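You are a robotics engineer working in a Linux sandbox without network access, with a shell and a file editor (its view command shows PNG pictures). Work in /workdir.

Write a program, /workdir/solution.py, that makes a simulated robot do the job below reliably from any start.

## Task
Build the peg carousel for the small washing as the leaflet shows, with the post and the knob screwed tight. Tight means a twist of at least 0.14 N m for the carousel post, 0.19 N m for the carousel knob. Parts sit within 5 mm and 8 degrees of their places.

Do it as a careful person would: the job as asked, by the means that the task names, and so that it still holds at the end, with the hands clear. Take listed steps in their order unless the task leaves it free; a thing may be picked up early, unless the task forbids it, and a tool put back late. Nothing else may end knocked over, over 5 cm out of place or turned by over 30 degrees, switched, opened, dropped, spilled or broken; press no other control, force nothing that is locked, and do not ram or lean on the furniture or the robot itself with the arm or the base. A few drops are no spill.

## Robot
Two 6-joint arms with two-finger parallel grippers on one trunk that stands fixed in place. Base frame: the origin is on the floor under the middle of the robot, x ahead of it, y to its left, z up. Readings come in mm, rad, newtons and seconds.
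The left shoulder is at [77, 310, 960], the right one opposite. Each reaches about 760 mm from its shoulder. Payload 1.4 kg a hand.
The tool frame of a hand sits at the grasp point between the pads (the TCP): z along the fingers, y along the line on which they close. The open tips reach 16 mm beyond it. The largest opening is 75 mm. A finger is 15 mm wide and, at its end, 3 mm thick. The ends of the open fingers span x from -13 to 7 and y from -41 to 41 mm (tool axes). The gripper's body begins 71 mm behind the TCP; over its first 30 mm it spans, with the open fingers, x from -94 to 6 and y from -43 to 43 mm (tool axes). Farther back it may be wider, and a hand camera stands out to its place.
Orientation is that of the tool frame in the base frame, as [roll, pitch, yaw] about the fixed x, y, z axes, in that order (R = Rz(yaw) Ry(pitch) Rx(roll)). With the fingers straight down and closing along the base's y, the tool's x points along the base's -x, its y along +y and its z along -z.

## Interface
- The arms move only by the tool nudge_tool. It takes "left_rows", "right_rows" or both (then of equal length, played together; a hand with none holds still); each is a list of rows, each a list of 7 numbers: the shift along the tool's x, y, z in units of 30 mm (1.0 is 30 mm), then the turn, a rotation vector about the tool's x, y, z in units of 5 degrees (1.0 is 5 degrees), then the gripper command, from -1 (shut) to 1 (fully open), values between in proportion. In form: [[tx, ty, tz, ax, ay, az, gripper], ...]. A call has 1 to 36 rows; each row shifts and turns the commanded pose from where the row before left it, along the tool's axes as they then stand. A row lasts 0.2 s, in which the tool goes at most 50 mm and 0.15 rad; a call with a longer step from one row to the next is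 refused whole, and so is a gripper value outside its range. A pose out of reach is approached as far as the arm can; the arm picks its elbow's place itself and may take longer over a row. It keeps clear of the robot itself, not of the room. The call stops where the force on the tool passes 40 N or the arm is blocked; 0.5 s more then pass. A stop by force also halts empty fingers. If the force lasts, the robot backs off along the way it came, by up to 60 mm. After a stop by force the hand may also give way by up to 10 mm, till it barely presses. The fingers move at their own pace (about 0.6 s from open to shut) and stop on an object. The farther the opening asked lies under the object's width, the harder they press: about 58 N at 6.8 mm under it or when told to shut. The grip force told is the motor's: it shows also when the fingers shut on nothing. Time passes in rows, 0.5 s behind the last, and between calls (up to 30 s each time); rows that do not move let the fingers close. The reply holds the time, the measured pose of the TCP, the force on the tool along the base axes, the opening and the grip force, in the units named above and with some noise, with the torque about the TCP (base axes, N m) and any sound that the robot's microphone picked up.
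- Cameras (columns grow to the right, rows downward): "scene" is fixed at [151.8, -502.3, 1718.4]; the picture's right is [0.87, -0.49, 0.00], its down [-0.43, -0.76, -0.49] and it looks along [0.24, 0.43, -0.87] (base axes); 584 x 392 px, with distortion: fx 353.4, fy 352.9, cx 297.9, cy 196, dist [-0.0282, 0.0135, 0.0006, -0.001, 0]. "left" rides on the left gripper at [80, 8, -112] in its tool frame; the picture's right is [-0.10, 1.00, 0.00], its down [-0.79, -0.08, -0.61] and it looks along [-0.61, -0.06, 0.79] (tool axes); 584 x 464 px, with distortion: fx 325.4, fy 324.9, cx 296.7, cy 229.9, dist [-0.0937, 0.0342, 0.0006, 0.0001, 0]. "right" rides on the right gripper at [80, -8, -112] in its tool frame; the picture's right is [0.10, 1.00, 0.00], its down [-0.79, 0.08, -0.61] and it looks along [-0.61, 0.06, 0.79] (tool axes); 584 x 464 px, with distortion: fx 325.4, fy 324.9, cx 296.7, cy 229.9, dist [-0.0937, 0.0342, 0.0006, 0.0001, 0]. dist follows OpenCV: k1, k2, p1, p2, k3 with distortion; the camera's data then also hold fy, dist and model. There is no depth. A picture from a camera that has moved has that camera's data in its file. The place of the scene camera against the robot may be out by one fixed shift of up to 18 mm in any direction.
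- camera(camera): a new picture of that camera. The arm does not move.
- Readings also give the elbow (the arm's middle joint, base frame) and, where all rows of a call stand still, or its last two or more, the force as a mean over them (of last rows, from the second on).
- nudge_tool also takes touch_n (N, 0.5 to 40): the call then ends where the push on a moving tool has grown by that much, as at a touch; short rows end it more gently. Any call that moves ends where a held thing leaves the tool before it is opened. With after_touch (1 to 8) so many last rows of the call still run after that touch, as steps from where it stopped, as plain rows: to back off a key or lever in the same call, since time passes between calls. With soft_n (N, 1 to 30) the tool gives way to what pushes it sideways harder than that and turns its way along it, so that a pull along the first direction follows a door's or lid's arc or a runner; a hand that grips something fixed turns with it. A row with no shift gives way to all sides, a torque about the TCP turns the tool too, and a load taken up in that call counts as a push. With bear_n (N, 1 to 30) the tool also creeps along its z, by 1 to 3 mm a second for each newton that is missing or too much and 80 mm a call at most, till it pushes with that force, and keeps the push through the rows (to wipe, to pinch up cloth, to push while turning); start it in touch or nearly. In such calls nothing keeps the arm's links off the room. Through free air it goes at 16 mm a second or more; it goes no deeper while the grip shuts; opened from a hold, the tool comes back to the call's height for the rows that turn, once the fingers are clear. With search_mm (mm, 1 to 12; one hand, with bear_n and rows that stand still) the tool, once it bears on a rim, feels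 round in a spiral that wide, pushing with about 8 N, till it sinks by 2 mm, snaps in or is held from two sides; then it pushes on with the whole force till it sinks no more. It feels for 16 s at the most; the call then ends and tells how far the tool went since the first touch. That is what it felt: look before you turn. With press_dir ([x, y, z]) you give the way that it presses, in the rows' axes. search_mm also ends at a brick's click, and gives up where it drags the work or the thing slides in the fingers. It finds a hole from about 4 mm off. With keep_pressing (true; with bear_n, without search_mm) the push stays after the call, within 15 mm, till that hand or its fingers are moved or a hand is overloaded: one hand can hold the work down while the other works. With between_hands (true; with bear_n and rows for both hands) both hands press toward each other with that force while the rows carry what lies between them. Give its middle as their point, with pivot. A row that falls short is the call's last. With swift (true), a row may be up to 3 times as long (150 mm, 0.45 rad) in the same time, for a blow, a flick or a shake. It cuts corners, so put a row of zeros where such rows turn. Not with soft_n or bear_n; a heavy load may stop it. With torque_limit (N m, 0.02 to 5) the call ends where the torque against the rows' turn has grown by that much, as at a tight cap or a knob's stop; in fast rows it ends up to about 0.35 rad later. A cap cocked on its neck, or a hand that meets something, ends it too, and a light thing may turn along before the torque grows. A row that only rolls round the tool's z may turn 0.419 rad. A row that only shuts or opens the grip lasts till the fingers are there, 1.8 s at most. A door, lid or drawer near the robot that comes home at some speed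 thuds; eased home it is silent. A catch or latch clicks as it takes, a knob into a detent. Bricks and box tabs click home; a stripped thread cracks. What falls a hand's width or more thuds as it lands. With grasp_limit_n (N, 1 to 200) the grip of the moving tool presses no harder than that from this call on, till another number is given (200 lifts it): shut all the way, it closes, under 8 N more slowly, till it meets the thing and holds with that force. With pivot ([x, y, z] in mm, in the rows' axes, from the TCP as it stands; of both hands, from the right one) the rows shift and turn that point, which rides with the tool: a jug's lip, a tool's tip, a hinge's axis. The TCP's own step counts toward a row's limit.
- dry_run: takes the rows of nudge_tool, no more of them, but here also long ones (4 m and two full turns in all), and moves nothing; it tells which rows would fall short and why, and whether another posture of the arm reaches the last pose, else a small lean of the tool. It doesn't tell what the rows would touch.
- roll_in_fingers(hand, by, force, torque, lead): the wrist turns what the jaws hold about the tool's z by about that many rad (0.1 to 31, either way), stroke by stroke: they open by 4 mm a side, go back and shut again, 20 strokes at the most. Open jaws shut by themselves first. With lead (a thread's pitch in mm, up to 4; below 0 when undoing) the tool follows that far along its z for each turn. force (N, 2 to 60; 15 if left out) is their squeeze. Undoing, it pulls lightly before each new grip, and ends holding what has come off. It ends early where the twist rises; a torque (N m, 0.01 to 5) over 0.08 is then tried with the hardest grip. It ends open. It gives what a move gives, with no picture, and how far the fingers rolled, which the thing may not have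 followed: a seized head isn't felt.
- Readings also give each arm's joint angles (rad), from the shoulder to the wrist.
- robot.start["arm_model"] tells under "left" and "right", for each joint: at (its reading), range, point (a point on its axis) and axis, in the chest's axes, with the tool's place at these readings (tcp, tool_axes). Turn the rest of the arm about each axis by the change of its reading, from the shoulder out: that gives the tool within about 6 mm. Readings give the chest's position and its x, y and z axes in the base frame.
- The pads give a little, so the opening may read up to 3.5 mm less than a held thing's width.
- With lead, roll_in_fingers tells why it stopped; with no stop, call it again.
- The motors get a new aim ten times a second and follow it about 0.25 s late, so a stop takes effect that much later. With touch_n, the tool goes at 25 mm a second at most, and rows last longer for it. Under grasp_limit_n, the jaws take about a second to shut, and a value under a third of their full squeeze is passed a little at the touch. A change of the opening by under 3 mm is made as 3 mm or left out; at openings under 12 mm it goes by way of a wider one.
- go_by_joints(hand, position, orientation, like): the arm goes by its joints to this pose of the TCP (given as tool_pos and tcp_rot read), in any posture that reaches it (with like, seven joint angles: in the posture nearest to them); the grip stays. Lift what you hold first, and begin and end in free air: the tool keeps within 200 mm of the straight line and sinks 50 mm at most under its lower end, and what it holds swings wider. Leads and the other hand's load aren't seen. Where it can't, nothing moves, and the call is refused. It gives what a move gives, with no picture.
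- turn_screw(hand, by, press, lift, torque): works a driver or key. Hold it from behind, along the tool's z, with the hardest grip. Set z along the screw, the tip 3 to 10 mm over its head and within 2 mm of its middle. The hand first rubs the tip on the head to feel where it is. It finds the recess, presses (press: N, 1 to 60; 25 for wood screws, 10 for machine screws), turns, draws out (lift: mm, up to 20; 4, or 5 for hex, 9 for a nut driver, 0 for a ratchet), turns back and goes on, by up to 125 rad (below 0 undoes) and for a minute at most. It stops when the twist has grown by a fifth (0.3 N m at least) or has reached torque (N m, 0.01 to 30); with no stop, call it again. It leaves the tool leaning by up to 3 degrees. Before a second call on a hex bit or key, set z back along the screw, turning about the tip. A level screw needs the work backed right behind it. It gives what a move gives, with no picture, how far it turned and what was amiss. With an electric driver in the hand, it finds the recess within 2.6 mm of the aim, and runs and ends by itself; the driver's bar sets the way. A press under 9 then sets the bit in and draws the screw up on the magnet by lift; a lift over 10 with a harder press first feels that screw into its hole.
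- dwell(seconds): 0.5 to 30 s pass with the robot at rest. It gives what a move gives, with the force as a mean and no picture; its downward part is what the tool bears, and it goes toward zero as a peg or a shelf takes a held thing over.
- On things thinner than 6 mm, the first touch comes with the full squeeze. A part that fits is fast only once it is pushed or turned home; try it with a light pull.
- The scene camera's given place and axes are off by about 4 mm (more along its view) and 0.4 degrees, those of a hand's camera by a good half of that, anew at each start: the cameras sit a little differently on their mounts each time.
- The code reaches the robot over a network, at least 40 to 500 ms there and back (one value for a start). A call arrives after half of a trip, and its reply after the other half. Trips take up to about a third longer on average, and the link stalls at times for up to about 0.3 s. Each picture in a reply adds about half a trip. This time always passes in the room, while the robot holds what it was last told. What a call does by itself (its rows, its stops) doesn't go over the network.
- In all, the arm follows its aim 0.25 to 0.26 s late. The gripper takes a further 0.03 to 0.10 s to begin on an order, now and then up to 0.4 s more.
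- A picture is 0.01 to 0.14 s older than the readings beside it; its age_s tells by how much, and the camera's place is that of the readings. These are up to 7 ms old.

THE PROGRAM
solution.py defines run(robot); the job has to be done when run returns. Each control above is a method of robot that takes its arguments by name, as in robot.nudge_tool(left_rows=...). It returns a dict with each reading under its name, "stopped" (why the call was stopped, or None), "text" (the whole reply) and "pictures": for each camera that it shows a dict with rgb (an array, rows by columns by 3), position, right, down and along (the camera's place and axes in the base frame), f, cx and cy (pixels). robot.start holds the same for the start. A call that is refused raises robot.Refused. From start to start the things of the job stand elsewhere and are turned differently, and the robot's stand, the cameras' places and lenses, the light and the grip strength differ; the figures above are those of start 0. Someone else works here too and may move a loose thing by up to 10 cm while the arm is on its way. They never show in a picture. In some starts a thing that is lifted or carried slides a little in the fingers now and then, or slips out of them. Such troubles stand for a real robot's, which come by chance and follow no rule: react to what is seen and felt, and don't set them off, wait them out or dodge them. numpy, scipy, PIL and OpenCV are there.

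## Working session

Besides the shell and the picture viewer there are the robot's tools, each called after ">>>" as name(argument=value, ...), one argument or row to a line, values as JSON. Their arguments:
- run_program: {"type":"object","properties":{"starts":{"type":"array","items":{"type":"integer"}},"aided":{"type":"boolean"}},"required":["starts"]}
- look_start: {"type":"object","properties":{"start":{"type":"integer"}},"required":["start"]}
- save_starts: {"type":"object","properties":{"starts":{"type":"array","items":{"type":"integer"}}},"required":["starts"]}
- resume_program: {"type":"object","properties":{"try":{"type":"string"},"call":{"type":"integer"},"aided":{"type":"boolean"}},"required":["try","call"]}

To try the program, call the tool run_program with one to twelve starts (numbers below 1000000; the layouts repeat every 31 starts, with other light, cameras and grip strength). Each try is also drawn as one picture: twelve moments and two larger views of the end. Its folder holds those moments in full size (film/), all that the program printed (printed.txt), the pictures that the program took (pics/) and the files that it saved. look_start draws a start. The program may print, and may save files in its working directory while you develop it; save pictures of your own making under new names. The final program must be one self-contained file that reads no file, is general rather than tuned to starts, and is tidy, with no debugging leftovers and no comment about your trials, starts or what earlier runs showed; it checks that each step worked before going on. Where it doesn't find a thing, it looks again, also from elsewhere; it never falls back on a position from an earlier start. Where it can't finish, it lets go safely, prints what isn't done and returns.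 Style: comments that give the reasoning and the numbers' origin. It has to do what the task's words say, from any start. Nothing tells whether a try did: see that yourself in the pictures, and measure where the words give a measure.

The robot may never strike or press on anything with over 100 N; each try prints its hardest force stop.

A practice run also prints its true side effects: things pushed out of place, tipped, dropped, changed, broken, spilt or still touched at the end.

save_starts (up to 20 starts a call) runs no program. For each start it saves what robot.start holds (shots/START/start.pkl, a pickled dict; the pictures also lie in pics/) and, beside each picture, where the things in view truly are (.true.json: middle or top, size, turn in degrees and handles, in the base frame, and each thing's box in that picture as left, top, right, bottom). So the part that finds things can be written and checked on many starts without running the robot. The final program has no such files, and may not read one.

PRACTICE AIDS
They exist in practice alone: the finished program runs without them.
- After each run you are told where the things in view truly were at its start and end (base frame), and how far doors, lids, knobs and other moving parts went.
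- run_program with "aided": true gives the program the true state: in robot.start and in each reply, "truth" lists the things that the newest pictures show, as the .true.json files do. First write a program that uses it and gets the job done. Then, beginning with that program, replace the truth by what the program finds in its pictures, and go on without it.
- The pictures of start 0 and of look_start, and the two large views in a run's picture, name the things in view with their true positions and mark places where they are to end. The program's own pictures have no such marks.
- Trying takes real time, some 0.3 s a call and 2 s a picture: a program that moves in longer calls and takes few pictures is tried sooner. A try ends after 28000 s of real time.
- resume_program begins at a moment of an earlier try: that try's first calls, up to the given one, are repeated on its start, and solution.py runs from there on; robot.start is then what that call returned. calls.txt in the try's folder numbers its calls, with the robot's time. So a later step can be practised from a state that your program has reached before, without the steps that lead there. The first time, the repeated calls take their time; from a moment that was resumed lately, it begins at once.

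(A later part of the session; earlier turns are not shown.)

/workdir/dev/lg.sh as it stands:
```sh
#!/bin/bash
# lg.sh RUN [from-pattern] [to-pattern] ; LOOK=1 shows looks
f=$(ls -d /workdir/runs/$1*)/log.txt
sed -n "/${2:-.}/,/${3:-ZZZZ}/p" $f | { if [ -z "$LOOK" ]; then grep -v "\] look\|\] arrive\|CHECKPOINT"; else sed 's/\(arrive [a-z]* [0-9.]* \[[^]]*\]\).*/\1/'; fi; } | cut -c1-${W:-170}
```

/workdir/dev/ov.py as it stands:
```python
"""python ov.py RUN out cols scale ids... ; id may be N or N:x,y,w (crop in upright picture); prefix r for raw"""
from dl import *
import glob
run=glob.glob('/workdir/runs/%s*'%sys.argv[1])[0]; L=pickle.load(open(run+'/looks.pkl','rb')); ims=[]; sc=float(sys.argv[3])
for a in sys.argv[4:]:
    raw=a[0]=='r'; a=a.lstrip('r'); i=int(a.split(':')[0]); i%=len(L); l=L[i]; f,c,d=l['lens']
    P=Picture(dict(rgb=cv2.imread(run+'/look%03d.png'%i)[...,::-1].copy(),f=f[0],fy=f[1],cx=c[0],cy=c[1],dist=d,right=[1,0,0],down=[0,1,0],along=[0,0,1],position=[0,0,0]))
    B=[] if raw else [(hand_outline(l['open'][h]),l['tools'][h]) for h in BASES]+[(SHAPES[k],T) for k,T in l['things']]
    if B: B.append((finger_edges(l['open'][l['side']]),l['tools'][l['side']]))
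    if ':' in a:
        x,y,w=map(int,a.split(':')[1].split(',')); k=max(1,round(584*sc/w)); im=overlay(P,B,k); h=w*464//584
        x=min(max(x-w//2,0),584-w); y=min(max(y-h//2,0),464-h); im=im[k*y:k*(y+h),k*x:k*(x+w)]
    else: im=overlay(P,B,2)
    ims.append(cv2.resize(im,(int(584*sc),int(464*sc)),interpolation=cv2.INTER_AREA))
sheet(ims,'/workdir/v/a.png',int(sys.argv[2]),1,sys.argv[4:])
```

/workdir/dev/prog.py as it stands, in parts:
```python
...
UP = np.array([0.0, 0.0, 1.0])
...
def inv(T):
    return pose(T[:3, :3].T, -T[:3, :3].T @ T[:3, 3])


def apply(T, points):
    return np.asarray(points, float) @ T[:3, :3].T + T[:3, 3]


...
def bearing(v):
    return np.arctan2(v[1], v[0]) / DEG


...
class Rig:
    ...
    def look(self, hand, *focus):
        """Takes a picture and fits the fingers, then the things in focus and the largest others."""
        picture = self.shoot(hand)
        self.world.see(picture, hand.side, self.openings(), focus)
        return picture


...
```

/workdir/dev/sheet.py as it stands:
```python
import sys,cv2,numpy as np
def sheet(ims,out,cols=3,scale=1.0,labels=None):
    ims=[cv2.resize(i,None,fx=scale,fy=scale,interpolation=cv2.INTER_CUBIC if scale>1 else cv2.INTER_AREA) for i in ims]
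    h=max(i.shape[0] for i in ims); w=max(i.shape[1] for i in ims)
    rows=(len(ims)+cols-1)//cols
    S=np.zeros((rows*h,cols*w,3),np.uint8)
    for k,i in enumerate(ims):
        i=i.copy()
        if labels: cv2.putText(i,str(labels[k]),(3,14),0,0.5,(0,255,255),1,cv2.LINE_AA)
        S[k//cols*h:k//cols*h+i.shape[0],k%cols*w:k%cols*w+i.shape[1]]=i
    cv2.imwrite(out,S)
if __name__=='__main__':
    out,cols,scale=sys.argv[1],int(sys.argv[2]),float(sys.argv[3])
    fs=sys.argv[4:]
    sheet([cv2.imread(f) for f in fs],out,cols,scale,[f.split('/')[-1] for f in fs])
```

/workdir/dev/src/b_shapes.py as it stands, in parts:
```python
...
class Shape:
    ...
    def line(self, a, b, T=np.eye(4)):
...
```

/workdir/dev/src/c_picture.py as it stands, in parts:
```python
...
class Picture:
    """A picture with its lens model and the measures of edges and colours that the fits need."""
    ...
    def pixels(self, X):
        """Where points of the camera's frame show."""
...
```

```bash
cd /workdir/dev; LOOK=1 W=200 ./lg.sh 026 . "arm1" | grep "look\|=====" | cut -c1-150 | head -60; ls ../runs/00[4-9]*/pics | head -5
```

```text
[3 3s] look 0 left fing 0.76/1.2 foot 0.83/11.4 arm 0.84/4.3 arm 0.76/0.8 arm 0.85/0.5 arm 0.79/0.6 arm 0.74/0.1 arm 0.76/0.2 arm t 0.62/2.1
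[5 6s] look 1 left fing 0.81/0.3 arm 0.78/9.9 peg t 0.60/1.0 arm 0.78/0.6 arm 0.88/1.0 arm 0.74/0.1 hub 0.56/0.8 foot 0.84/0.3 arm 0.90/0.2
[8 12s] look 2 right fing 0.77/3.1 hub 0.92/17.1 peg t 0.80/1.2 dish 0.86/0.7 foot 0.84/1.8 disc 0.83/0.5 peg 0.82/0.4 peg 0.67/0.4 peg 0.68/0.2
[10 15s] look 3 right fing 0.75/0.2 peg t 0.81/5.6 dish 0.85/0.2 disc 0.81/0.2 post 0.85/1.5 foot 0.82/0.4 arm 0.84/0.2 arm 0.83/0.1 arm 0.85/0.0
[12 21s] look 4 left foot 0.75/3.5 dish 0.61/2.3 peg t 0.77/0.0
[15 24s] look 5 left foot 0.76/3.0 dish 0.64/2.1
[23 34s] look 6 left foot 0.80/2.2 peg t 0.61/5.1 disc 0.62/0.5 peg 0.73/0.6 peg 0.74/0.0 peg 0.78/0.2 hub 0.75/0.1 peg 0.64/0.1
[23 34s] ===== dish
[26 45s] look 7 right dish 0.92/3.7 disc 0.84/0.8 peg t 0.71/0.1 peg 0.87/0.2 hub 0.85/0.5
[28 47s] look 8 right dish 0.92/0.6 peg t 0.73/0.2 disc 0.77/0.1 peg 0.88/0.1 hub 0.87/0.2
[32 51s] look 9 right dish* 0.91/5.3 disc 0.85/1.2 peg 0.87/0.3 peg t 0.84/0.1
[34 56s] look 10 right dish* 0.92/0.2 foot 0.93/1.9 arm 0.88/1.1 arm 0.88/0.1 arm t 0.58/0.7 arm 0.86/0.1 arm 0.80/0.1 arm 0.83/0.1
[38 62s] look 11 right dish* 0.87/0.3 foot 0.71/2.1 arm 0.83/0.7 arm 0.83/0.1 arm 0.80/0.1 arm t 0.62/0.4 arm 0.81/0.1 peg t 0.77/0.7
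[40 64s] look 12 right dish* 0.87/0.1 foot 0.73/0.5 arm 0.82/0.1 arm 0.82/0.1 arm 0.84/0.0 arm t 0.63/0.2 arm 0.82/0.0 peg t 0.76/0.3
[42 65s] look 13 right dish* 0.86/0.0 foot 0.74/0.6 arm 0.81/0.2 arm 0.79/0.1 arm 0.82/0.0 arm t 0.64/0.2 arm 0.79/0.0 peg t 0.75/0.3
[45 68s] look 14 right dish 0.86/2.9 foot 0.76/1.3 peg t 0.67/0.7 arm 0.88/0.8 arm 0.85/0.1 arm t 0.63/0.1 arm 0.86/0.0 arm 0.86/0.0
[45 68s] ===== post
[47 74s] look 15 right post 0.79/6.3 peg t 0.80/0.4
[50 77s] look 16 right post 0.80/3.2 peg t 0.66/0.2
[54 82s] look 17 right post* 0.81/2.5
[56 87s] look 18 right post* 0.88/0.7 arm 0.81/2.8 arm 0.88/0.2 arm 0.87/0.1 arm 0.88/0.1 arm 0.86/0.0 arm t 0.64/0.4 dish 0.84/0.4
[58 95s] look 19 left fing 0.84/0.1 dish 0.56/6.5 foot 0.77/0.4 peg t 0.59/1.3 hub 0.57/0.3 post* 0.57(c0.5)/4.5 peg 0.73/0.1 peg 0.79/0.1 peg 0.83/0.
[60 101s] look 20 left fing 0.79/0.1 dish 0.62/4.5 hub 0.59/1.4 foot 0.75/0.2 peg t 0.61/0.1 post* 0.82/0.3 disc 0.62/0.1 peg 0.68/0.0 arm 0.62/0.1
[64 106s] look 21 left fing 0.79/0.0 dish 0.64/0.3 hub 0.61/0.3 foot 0.75/0.1 peg t 0.62/0.0 post* 0.80/0.9 disc 0.61/0.1 peg 0.67/0.0 arm 0.59/0.2
[66 108s] look 22 left fing 0.79/0.0 dish 0.64/0.2 hub 0.60/0.2 foot 0.76/0.0 peg t 0.63/0.0 post* 0.82/0.3 disc 0.62/0.1 peg 0.68/0.0 arm 0.61/0.1
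[68 109s] look 23 left fing 0.76/0.0 dish 0.64/0.4 hub 0.60/0.3 peg t 0.61/0.0 foot 0.73/0.0 post* 0.80/1.0 disc 0.61/0.0 peg 0.68/0.0 arm 0.60/0.1
[71 112s] look 24 right post 0.87/1.7 arm 0.85/1.3 arm 0.88/0.1 arm 0.87/0.1 arm 0.86/0.1 arm t 0.72/0.3 arm 0.88/0.1 dish 0.92/0.1
[71 112s] ===== screwpost
[74 126s] look 25 left fing 0.85/0.0 dish 0.79/3.0 hub 0.62/1.5 post 0.52/0.9 post 0.62/2.1 post 0.62/2.1 peg t 0.67/0.1 foot 0.36/0.6 peg 0.72/0.1 di
[82 146s] look 26 left dish 0.81/1.1 post 0.51/0.5 post 0.58/2.3 peg t 0.64/1.0 foot 0.78/0.2 disc 0.65/0.2 peg 0.64/0.0 peg 0.68/0.1 peg 0.73/0.2
[88 166s] look 27 left dish 0.83/1.1 post 0.50/0.3 post 0.63/2.7 post 0.63/2.7 peg t 0.64/1.9 foot 0.74/2.4 disc 0.60/0.3 peg 0.66/0.0 peg 0.59/0.1 pe
[94 187s] look 28 left dish 0.83/1.4 post 0.57/0.5 peg t 0.65/1.0 foot 0.83/0.2 disc 0.65/0.2 peg 0.65/0.0 peg 0.70/0.1 peg 0.70/0.1
[100 206s] look 29 left dish 0.84/1.0 post 0.58/0.2 peg t 0.68/0.6 foot 0.81/0.1 disc 0.65/0.1 peg 0.64/0.0 peg 0.72/0.0 peg 0.71/0.0
[106 226s] look 30 left dish 0.85/1.1 post 0.56/0.2 peg t 0.66/1.0 foot 0.79/0.1 disc 0.65/0.1 peg 0.66/0.0 peg 0.73/0.1 peg 0.74/0.0
[112 247s] look 31 left dish 0.84/1.3 post 0.59/0.1 peg t 0.67/0.5 foot 0.82/0.0 disc 0.66/0.1 peg 0.67/0.0 peg 0.69/0.1 peg 0.68/0.1
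[118 267s] look 32 left dish 0.84/0.7 post 0.61/0.2 peg t 0.67/0.2 foot 0.80/0.1 disc 0.66/0.0 peg 0.65/0.0 peg 0.72/0.0 peg 0.72/0.0
[124 287s] look 33 left dish 0.83/0.4 post 0.61/0.1 peg t 0.68/0.6 foot 0.77/0.1 disc 0.65/0.1 peg 0.66/0.0 peg 0.71/0.0 peg 0.72/0.0
[130 307s] look 34 left dish 0.82/7.3 post 0.64/1.0 peg t 0.67/4.4 foot 0.79/0.0 disc 0.65/0.1 peg 0.65/0.0 peg 0.68/0.1 peg 0.68/0.0
[139 331s] look 35 left fing 0.78/0.0 dish 0.83/0.6 post 0.67/0.3 foot 0.77/0.2 peg t 0.72/1.4 peg 0.72/0.1 peg 0.73/0.0 hub 0.51/0.1 peg 0.82/0.1
[139 331s] ===== hub
[142 337s] look 36 left fing 0.66/0.0 hub 0.68(c0.6)/3.8 disc 0.77/0.3 peg t 0.57/0.2 peg 0.84/0.3 peg 0.65/0.3 peg 0.75/0.0
[145 340s] look 37 left hub 0.72(c0.6)/1.0 disc 0.79/0.4 peg t 0.54/0.1 peg 0.81/0.2 peg 0.80/0.1 peg 0.68/0.2
[149 344s] look 38 left hub* 0.71(c0.4)/0.4 disc 0.80/2.5 peg t 0.56/0.2 peg 0.91/0.7 peg 0.76/0.3 peg 0.83/0.1
[151 350s] look 39 left hub* 0.76/0.4 peg t 0.61/2.6 disc 0.69/0.1 post 0.63/0.7 peg 0.73/0.1 peg 0.70/0.1 peg 0.74/0.1 peg 0.78/0.0
[155 355s] look 40 left hub* 0.76/0.3 peg t 0.62/1.7 disc 0.69/0.1 post 0.64/0.4 peg 0.71/0.1 peg 0.71/0.0 peg 0.72/0.1 peg 0.83/0.0
[157 356s] look 41 left hub* 0.76/0.2 peg t 0.64/0.6 disc 0.69/0.2 post 0.61/0.2 peg 0.67/0.0 peg 0.69/0.0 peg 0.76/0.0 peg 0.77/0.0
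[159 360s] look 42 left hub* 0.76(c0.6)/0.1 peg t 0.61/1.9 disc 0.67/0.2 post 0.44/0.2 post 0.74/5.9 post 0.74/5.9 peg 0.79/0.1 peg 0.77/0.0 dish 0.08
[164 368s] look 43 left hub* 0.76/0.1 peg t 0.63/1.8 disc 0.69/0.1 post 0.49/0.6 post 0.66/5.9 post 0.66/5.9 peg 0.64/0.0 peg 0.70/0.1 peg 0.72/0.0 pe
[168 373s] look 44 left hub* 0.76/0.1 peg t 0.62/0.6 disc 0.69/0.1 post 0.64/0.2 peg 0.67/0.0 peg 0.75/0.0 peg 0.79/0.1 peg 0.73/0.0
[172 378s] look 45 left hub* 0.76/0.1 peg t 0.60/1.1 disc 0.68/0.3 post 0.61/0.2 peg 0.67/0.0 peg 0.60/0.0 peg 0.76/0.0 peg 0.69/0.0
[176 384s] look 46 left hub* 0.75(c0.6)/0.0 peg t 0.59/0.5 disc 0.67/0.3 post 0.53/0.1 post 0.55/0.8 peg 0.67/0.0 peg 0.60/0.1 peg 0.73/0.0 peg 0.75/0
[178 386s] look 47 left hub* 0.76/0.0 peg t 0.60/0.3 disc 0.69/0.2 post 0.55/0.2 peg 0.66/0.0 peg 0.61/0.0 peg 0.77/0.0 peg 0.70/0.0
[180 388s] look 48 left hub* 0.76/0.0 peg t 0.63/0.4 disc 0.70/0.2 post 0.61/0.3 peg 0.68/0.0 peg 0.66/0.0 peg 0.76/0.0 peg 0.73/0.0
[182 391s] look 49 left hub* 0.75(c0.5)/0.1 peg t 0.61/1.0 disc 0.69/0.1 post 0.56/0.5 peg 0.75/0.2 peg 0.76/0.0 dish 0.56/0.6 peg 0.73/0.0
[185 394s] look 50 left hub 0.75/0.8 peg t 0.64/0.5 disc 0.69/0.1 post 0.58/0.2 peg 0.73/0.0 peg 0.69/0.1 peg 0.67/0.1 peg 0.74/0.0
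[185 394s] ===== arm1
[187 402s] look 51 left arm 0.68/4.8 arm 0.71/0.2 arm 0.69/0.3 arm 0.75/0.2 arm t 0.17/0.1 arm 0.71/0.2
[190 405s] look 52 left arm 0.68/0.9 arm 0.70/0.2 arm 0.73/0.2 arm 0.76/0.0 arm t 0.16/0.1 arm 0.73/0.1
[194 409s] look 53 left arm 0.83/3.1 arm 0.86/0.5 arm* 0.83/1.6 arm 0.71/0.2 arm t 0.53/0.3 arm 0.58/0.2
[196 417s] look 54 left arm* 0.58/0.2 dish 0.78/0.7 hub 0.65/0.7 foot 0.72/0.1 peg t 0.61/0.7 post 0.78/0.1 peg 0.64/0.0 peg 0.70/0.1
../runs/004_start0/pics:
000_left.json
000_left.png
000_right.json
000_right.png
```

```bash
cd /workdir/dev; python3 ov.py 026 3 0.75 r36 36 r15 r41 41 r35
```

```text
(no output)
```

View /workdir/v/a.png

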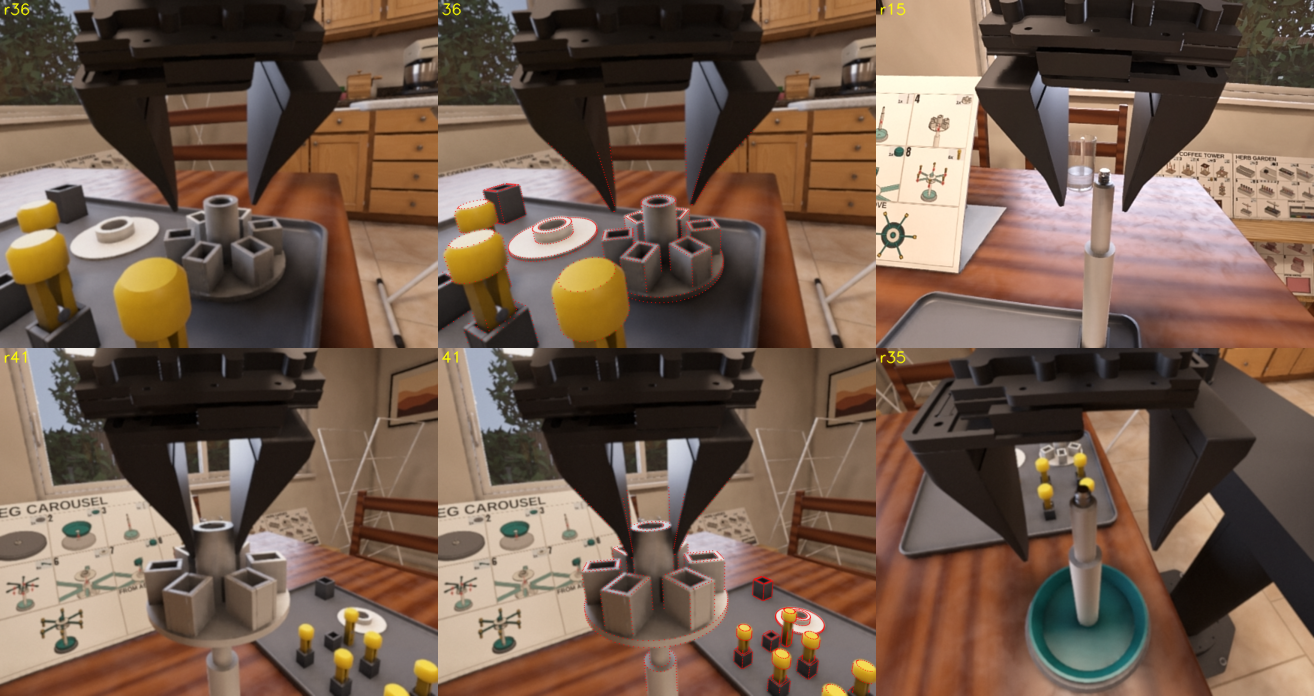

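```bash
cd /workdir/dev; python3 ov.py 026 3 0.75 r36:80,380,170 36:80,380,170 r38:80,380,200 r16:300,230,130 16:300,230,130 r17:300,230,130 r35:280,240,130 35:280,240,130 r20:300,330,200
```

```text
(no output)
```

View /workdir/v/a.png

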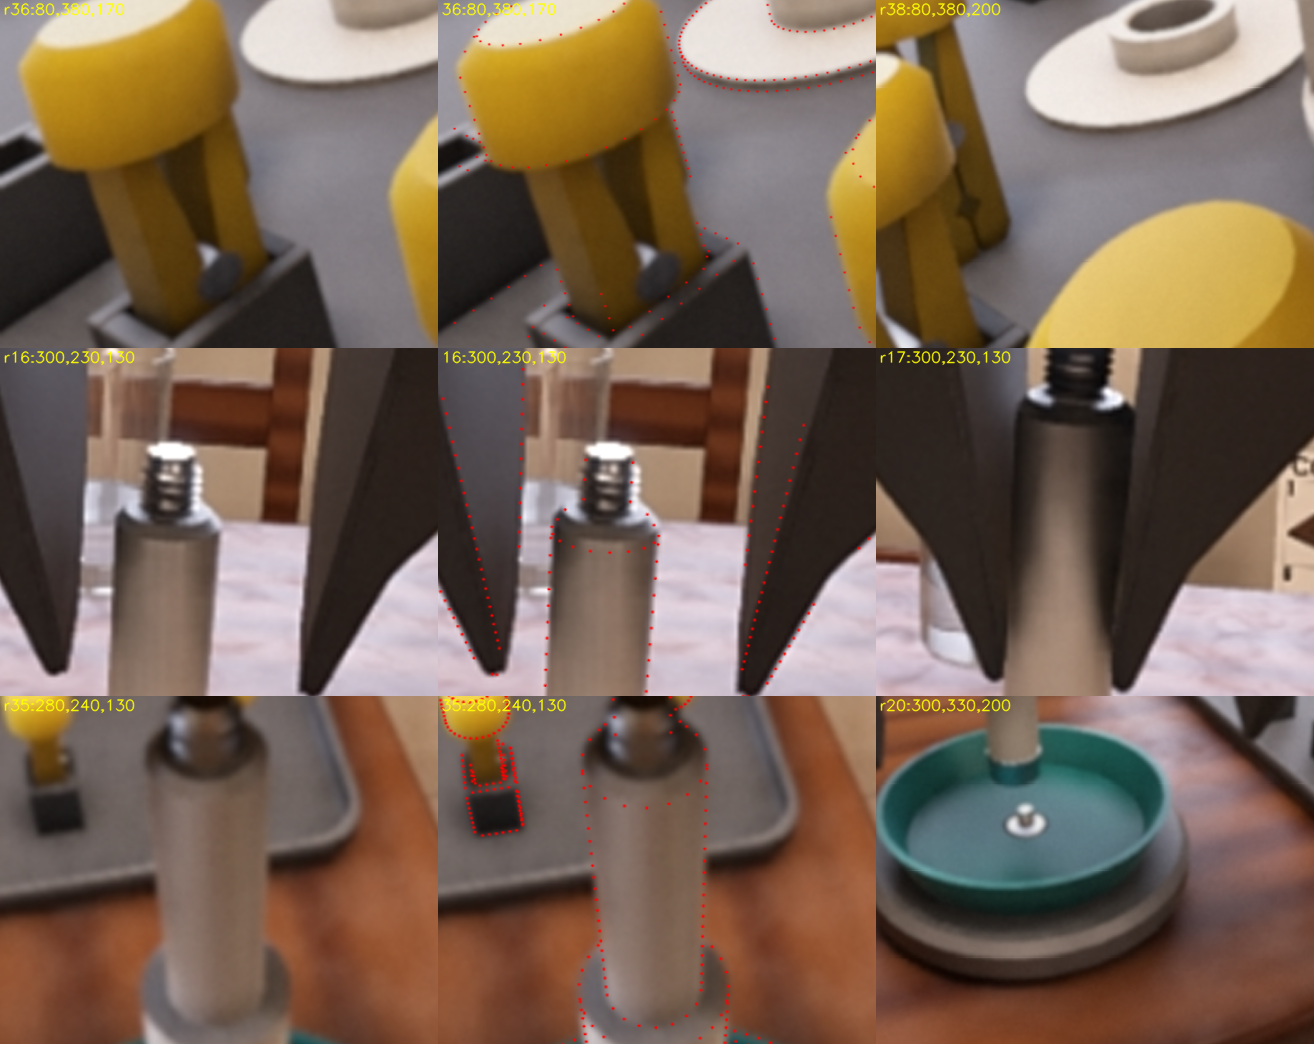

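```bash
cd /workdir/dev; cat > side.py <<'EOF'
"""python side.py RUN kind z0 z1 halfwidth look[:nth] ... : picture warped to the plane through the thing's axis"""
from dl import *
import glob
run=glob.glob('/workdir/runs/%s*'%sys.argv[1])[0]; L=pickle.load(open(run+'/looks.pkl','rb')); ims=[]
kind=sys.argv[2]; z0,z1,hw=map(float,sys.argv[3:6]); k=int(min(420/(z1-z0),16))
for a in sys.argv[6:]:
    i=int(a.split(':')[0]); l=L[i]; f,c,d=l['lens']
    P=Picture(dict(rgb=cv2.imread(run+'/look%03d.png'%i)[...,::-1].copy(),f=f[0],fy=f[1],cx=c[0],cy=c[1],dist=d,right=[1,0,0],down=[0,1,0],along=[0,0,1],position=[0,0,0]))
    Ts=sorted([T for kk,T in l['things'] if kk==kind],key=lambda T:np.linalg.norm(T[:3,3])); T=Ts[int(a.split(':')[1]) if ':' in a else 0]
    e=inv(T)[:3,3]; s=np.cross(UP,e); s/=np.linalg.norm(s)
    r,z=np.meshgrid(np.arange(-hw,hw,1/k),np.arange(z1,z0,-1/k)); u=P.pixels(apply(T,r[...,None]*s+z[...,None]*UP)).astype(np.float32)
    im=cv2.remap(P.rgb[...,::-1].copy(),u[...,0],u[...,1],cv2.INTER_CUBIC)
    for zz in range(int(np.ceil(z0/5))*5,int(z1),5):
        y=int((z1-zz)*k); cv2.line(im,(0,y),(14,y),(0,255,255),1); cv2.putText(im,str(zz),(16,y+4),0,.4,(0,255,255),1); cv2.circle(im,(int(hw*k),y),1,(0,0,255),-1)
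    cv2.putText(im,'el %.0f az %.0f'%(np.degrees(np.arctan2(e[2]-(z0+z1)/2,np.hypot(*e[:2]))),bearing(e)),(60,14),0,.45,(0,255,0),1); ims.append(im)
sheet(ims,'/workdir/v/a.png',len(ims),1,sys.argv[6:])
EOF
python3 side.py 026 post 185 220 13 15 16 24 39; cp ../v/a.png ../v/b.png; python3 side.py 026 post 135 170 13 15 16 24 39; cp ../v/a.png ../v/c.png; python3 side.py 026 post -10 25 13 18 19 20 22; python3 -c "
import cv2,numpy as np
cv2.imwrite('/workdir/v/a.png',cv2.resize(np.vstack([cv2.imread('/workdir/v/%s.png'%n) for n in 'bca']),None,fx=.8,fy=.8,interpolation=cv2.INTER_AREA))"
```

```text
(no output)
```

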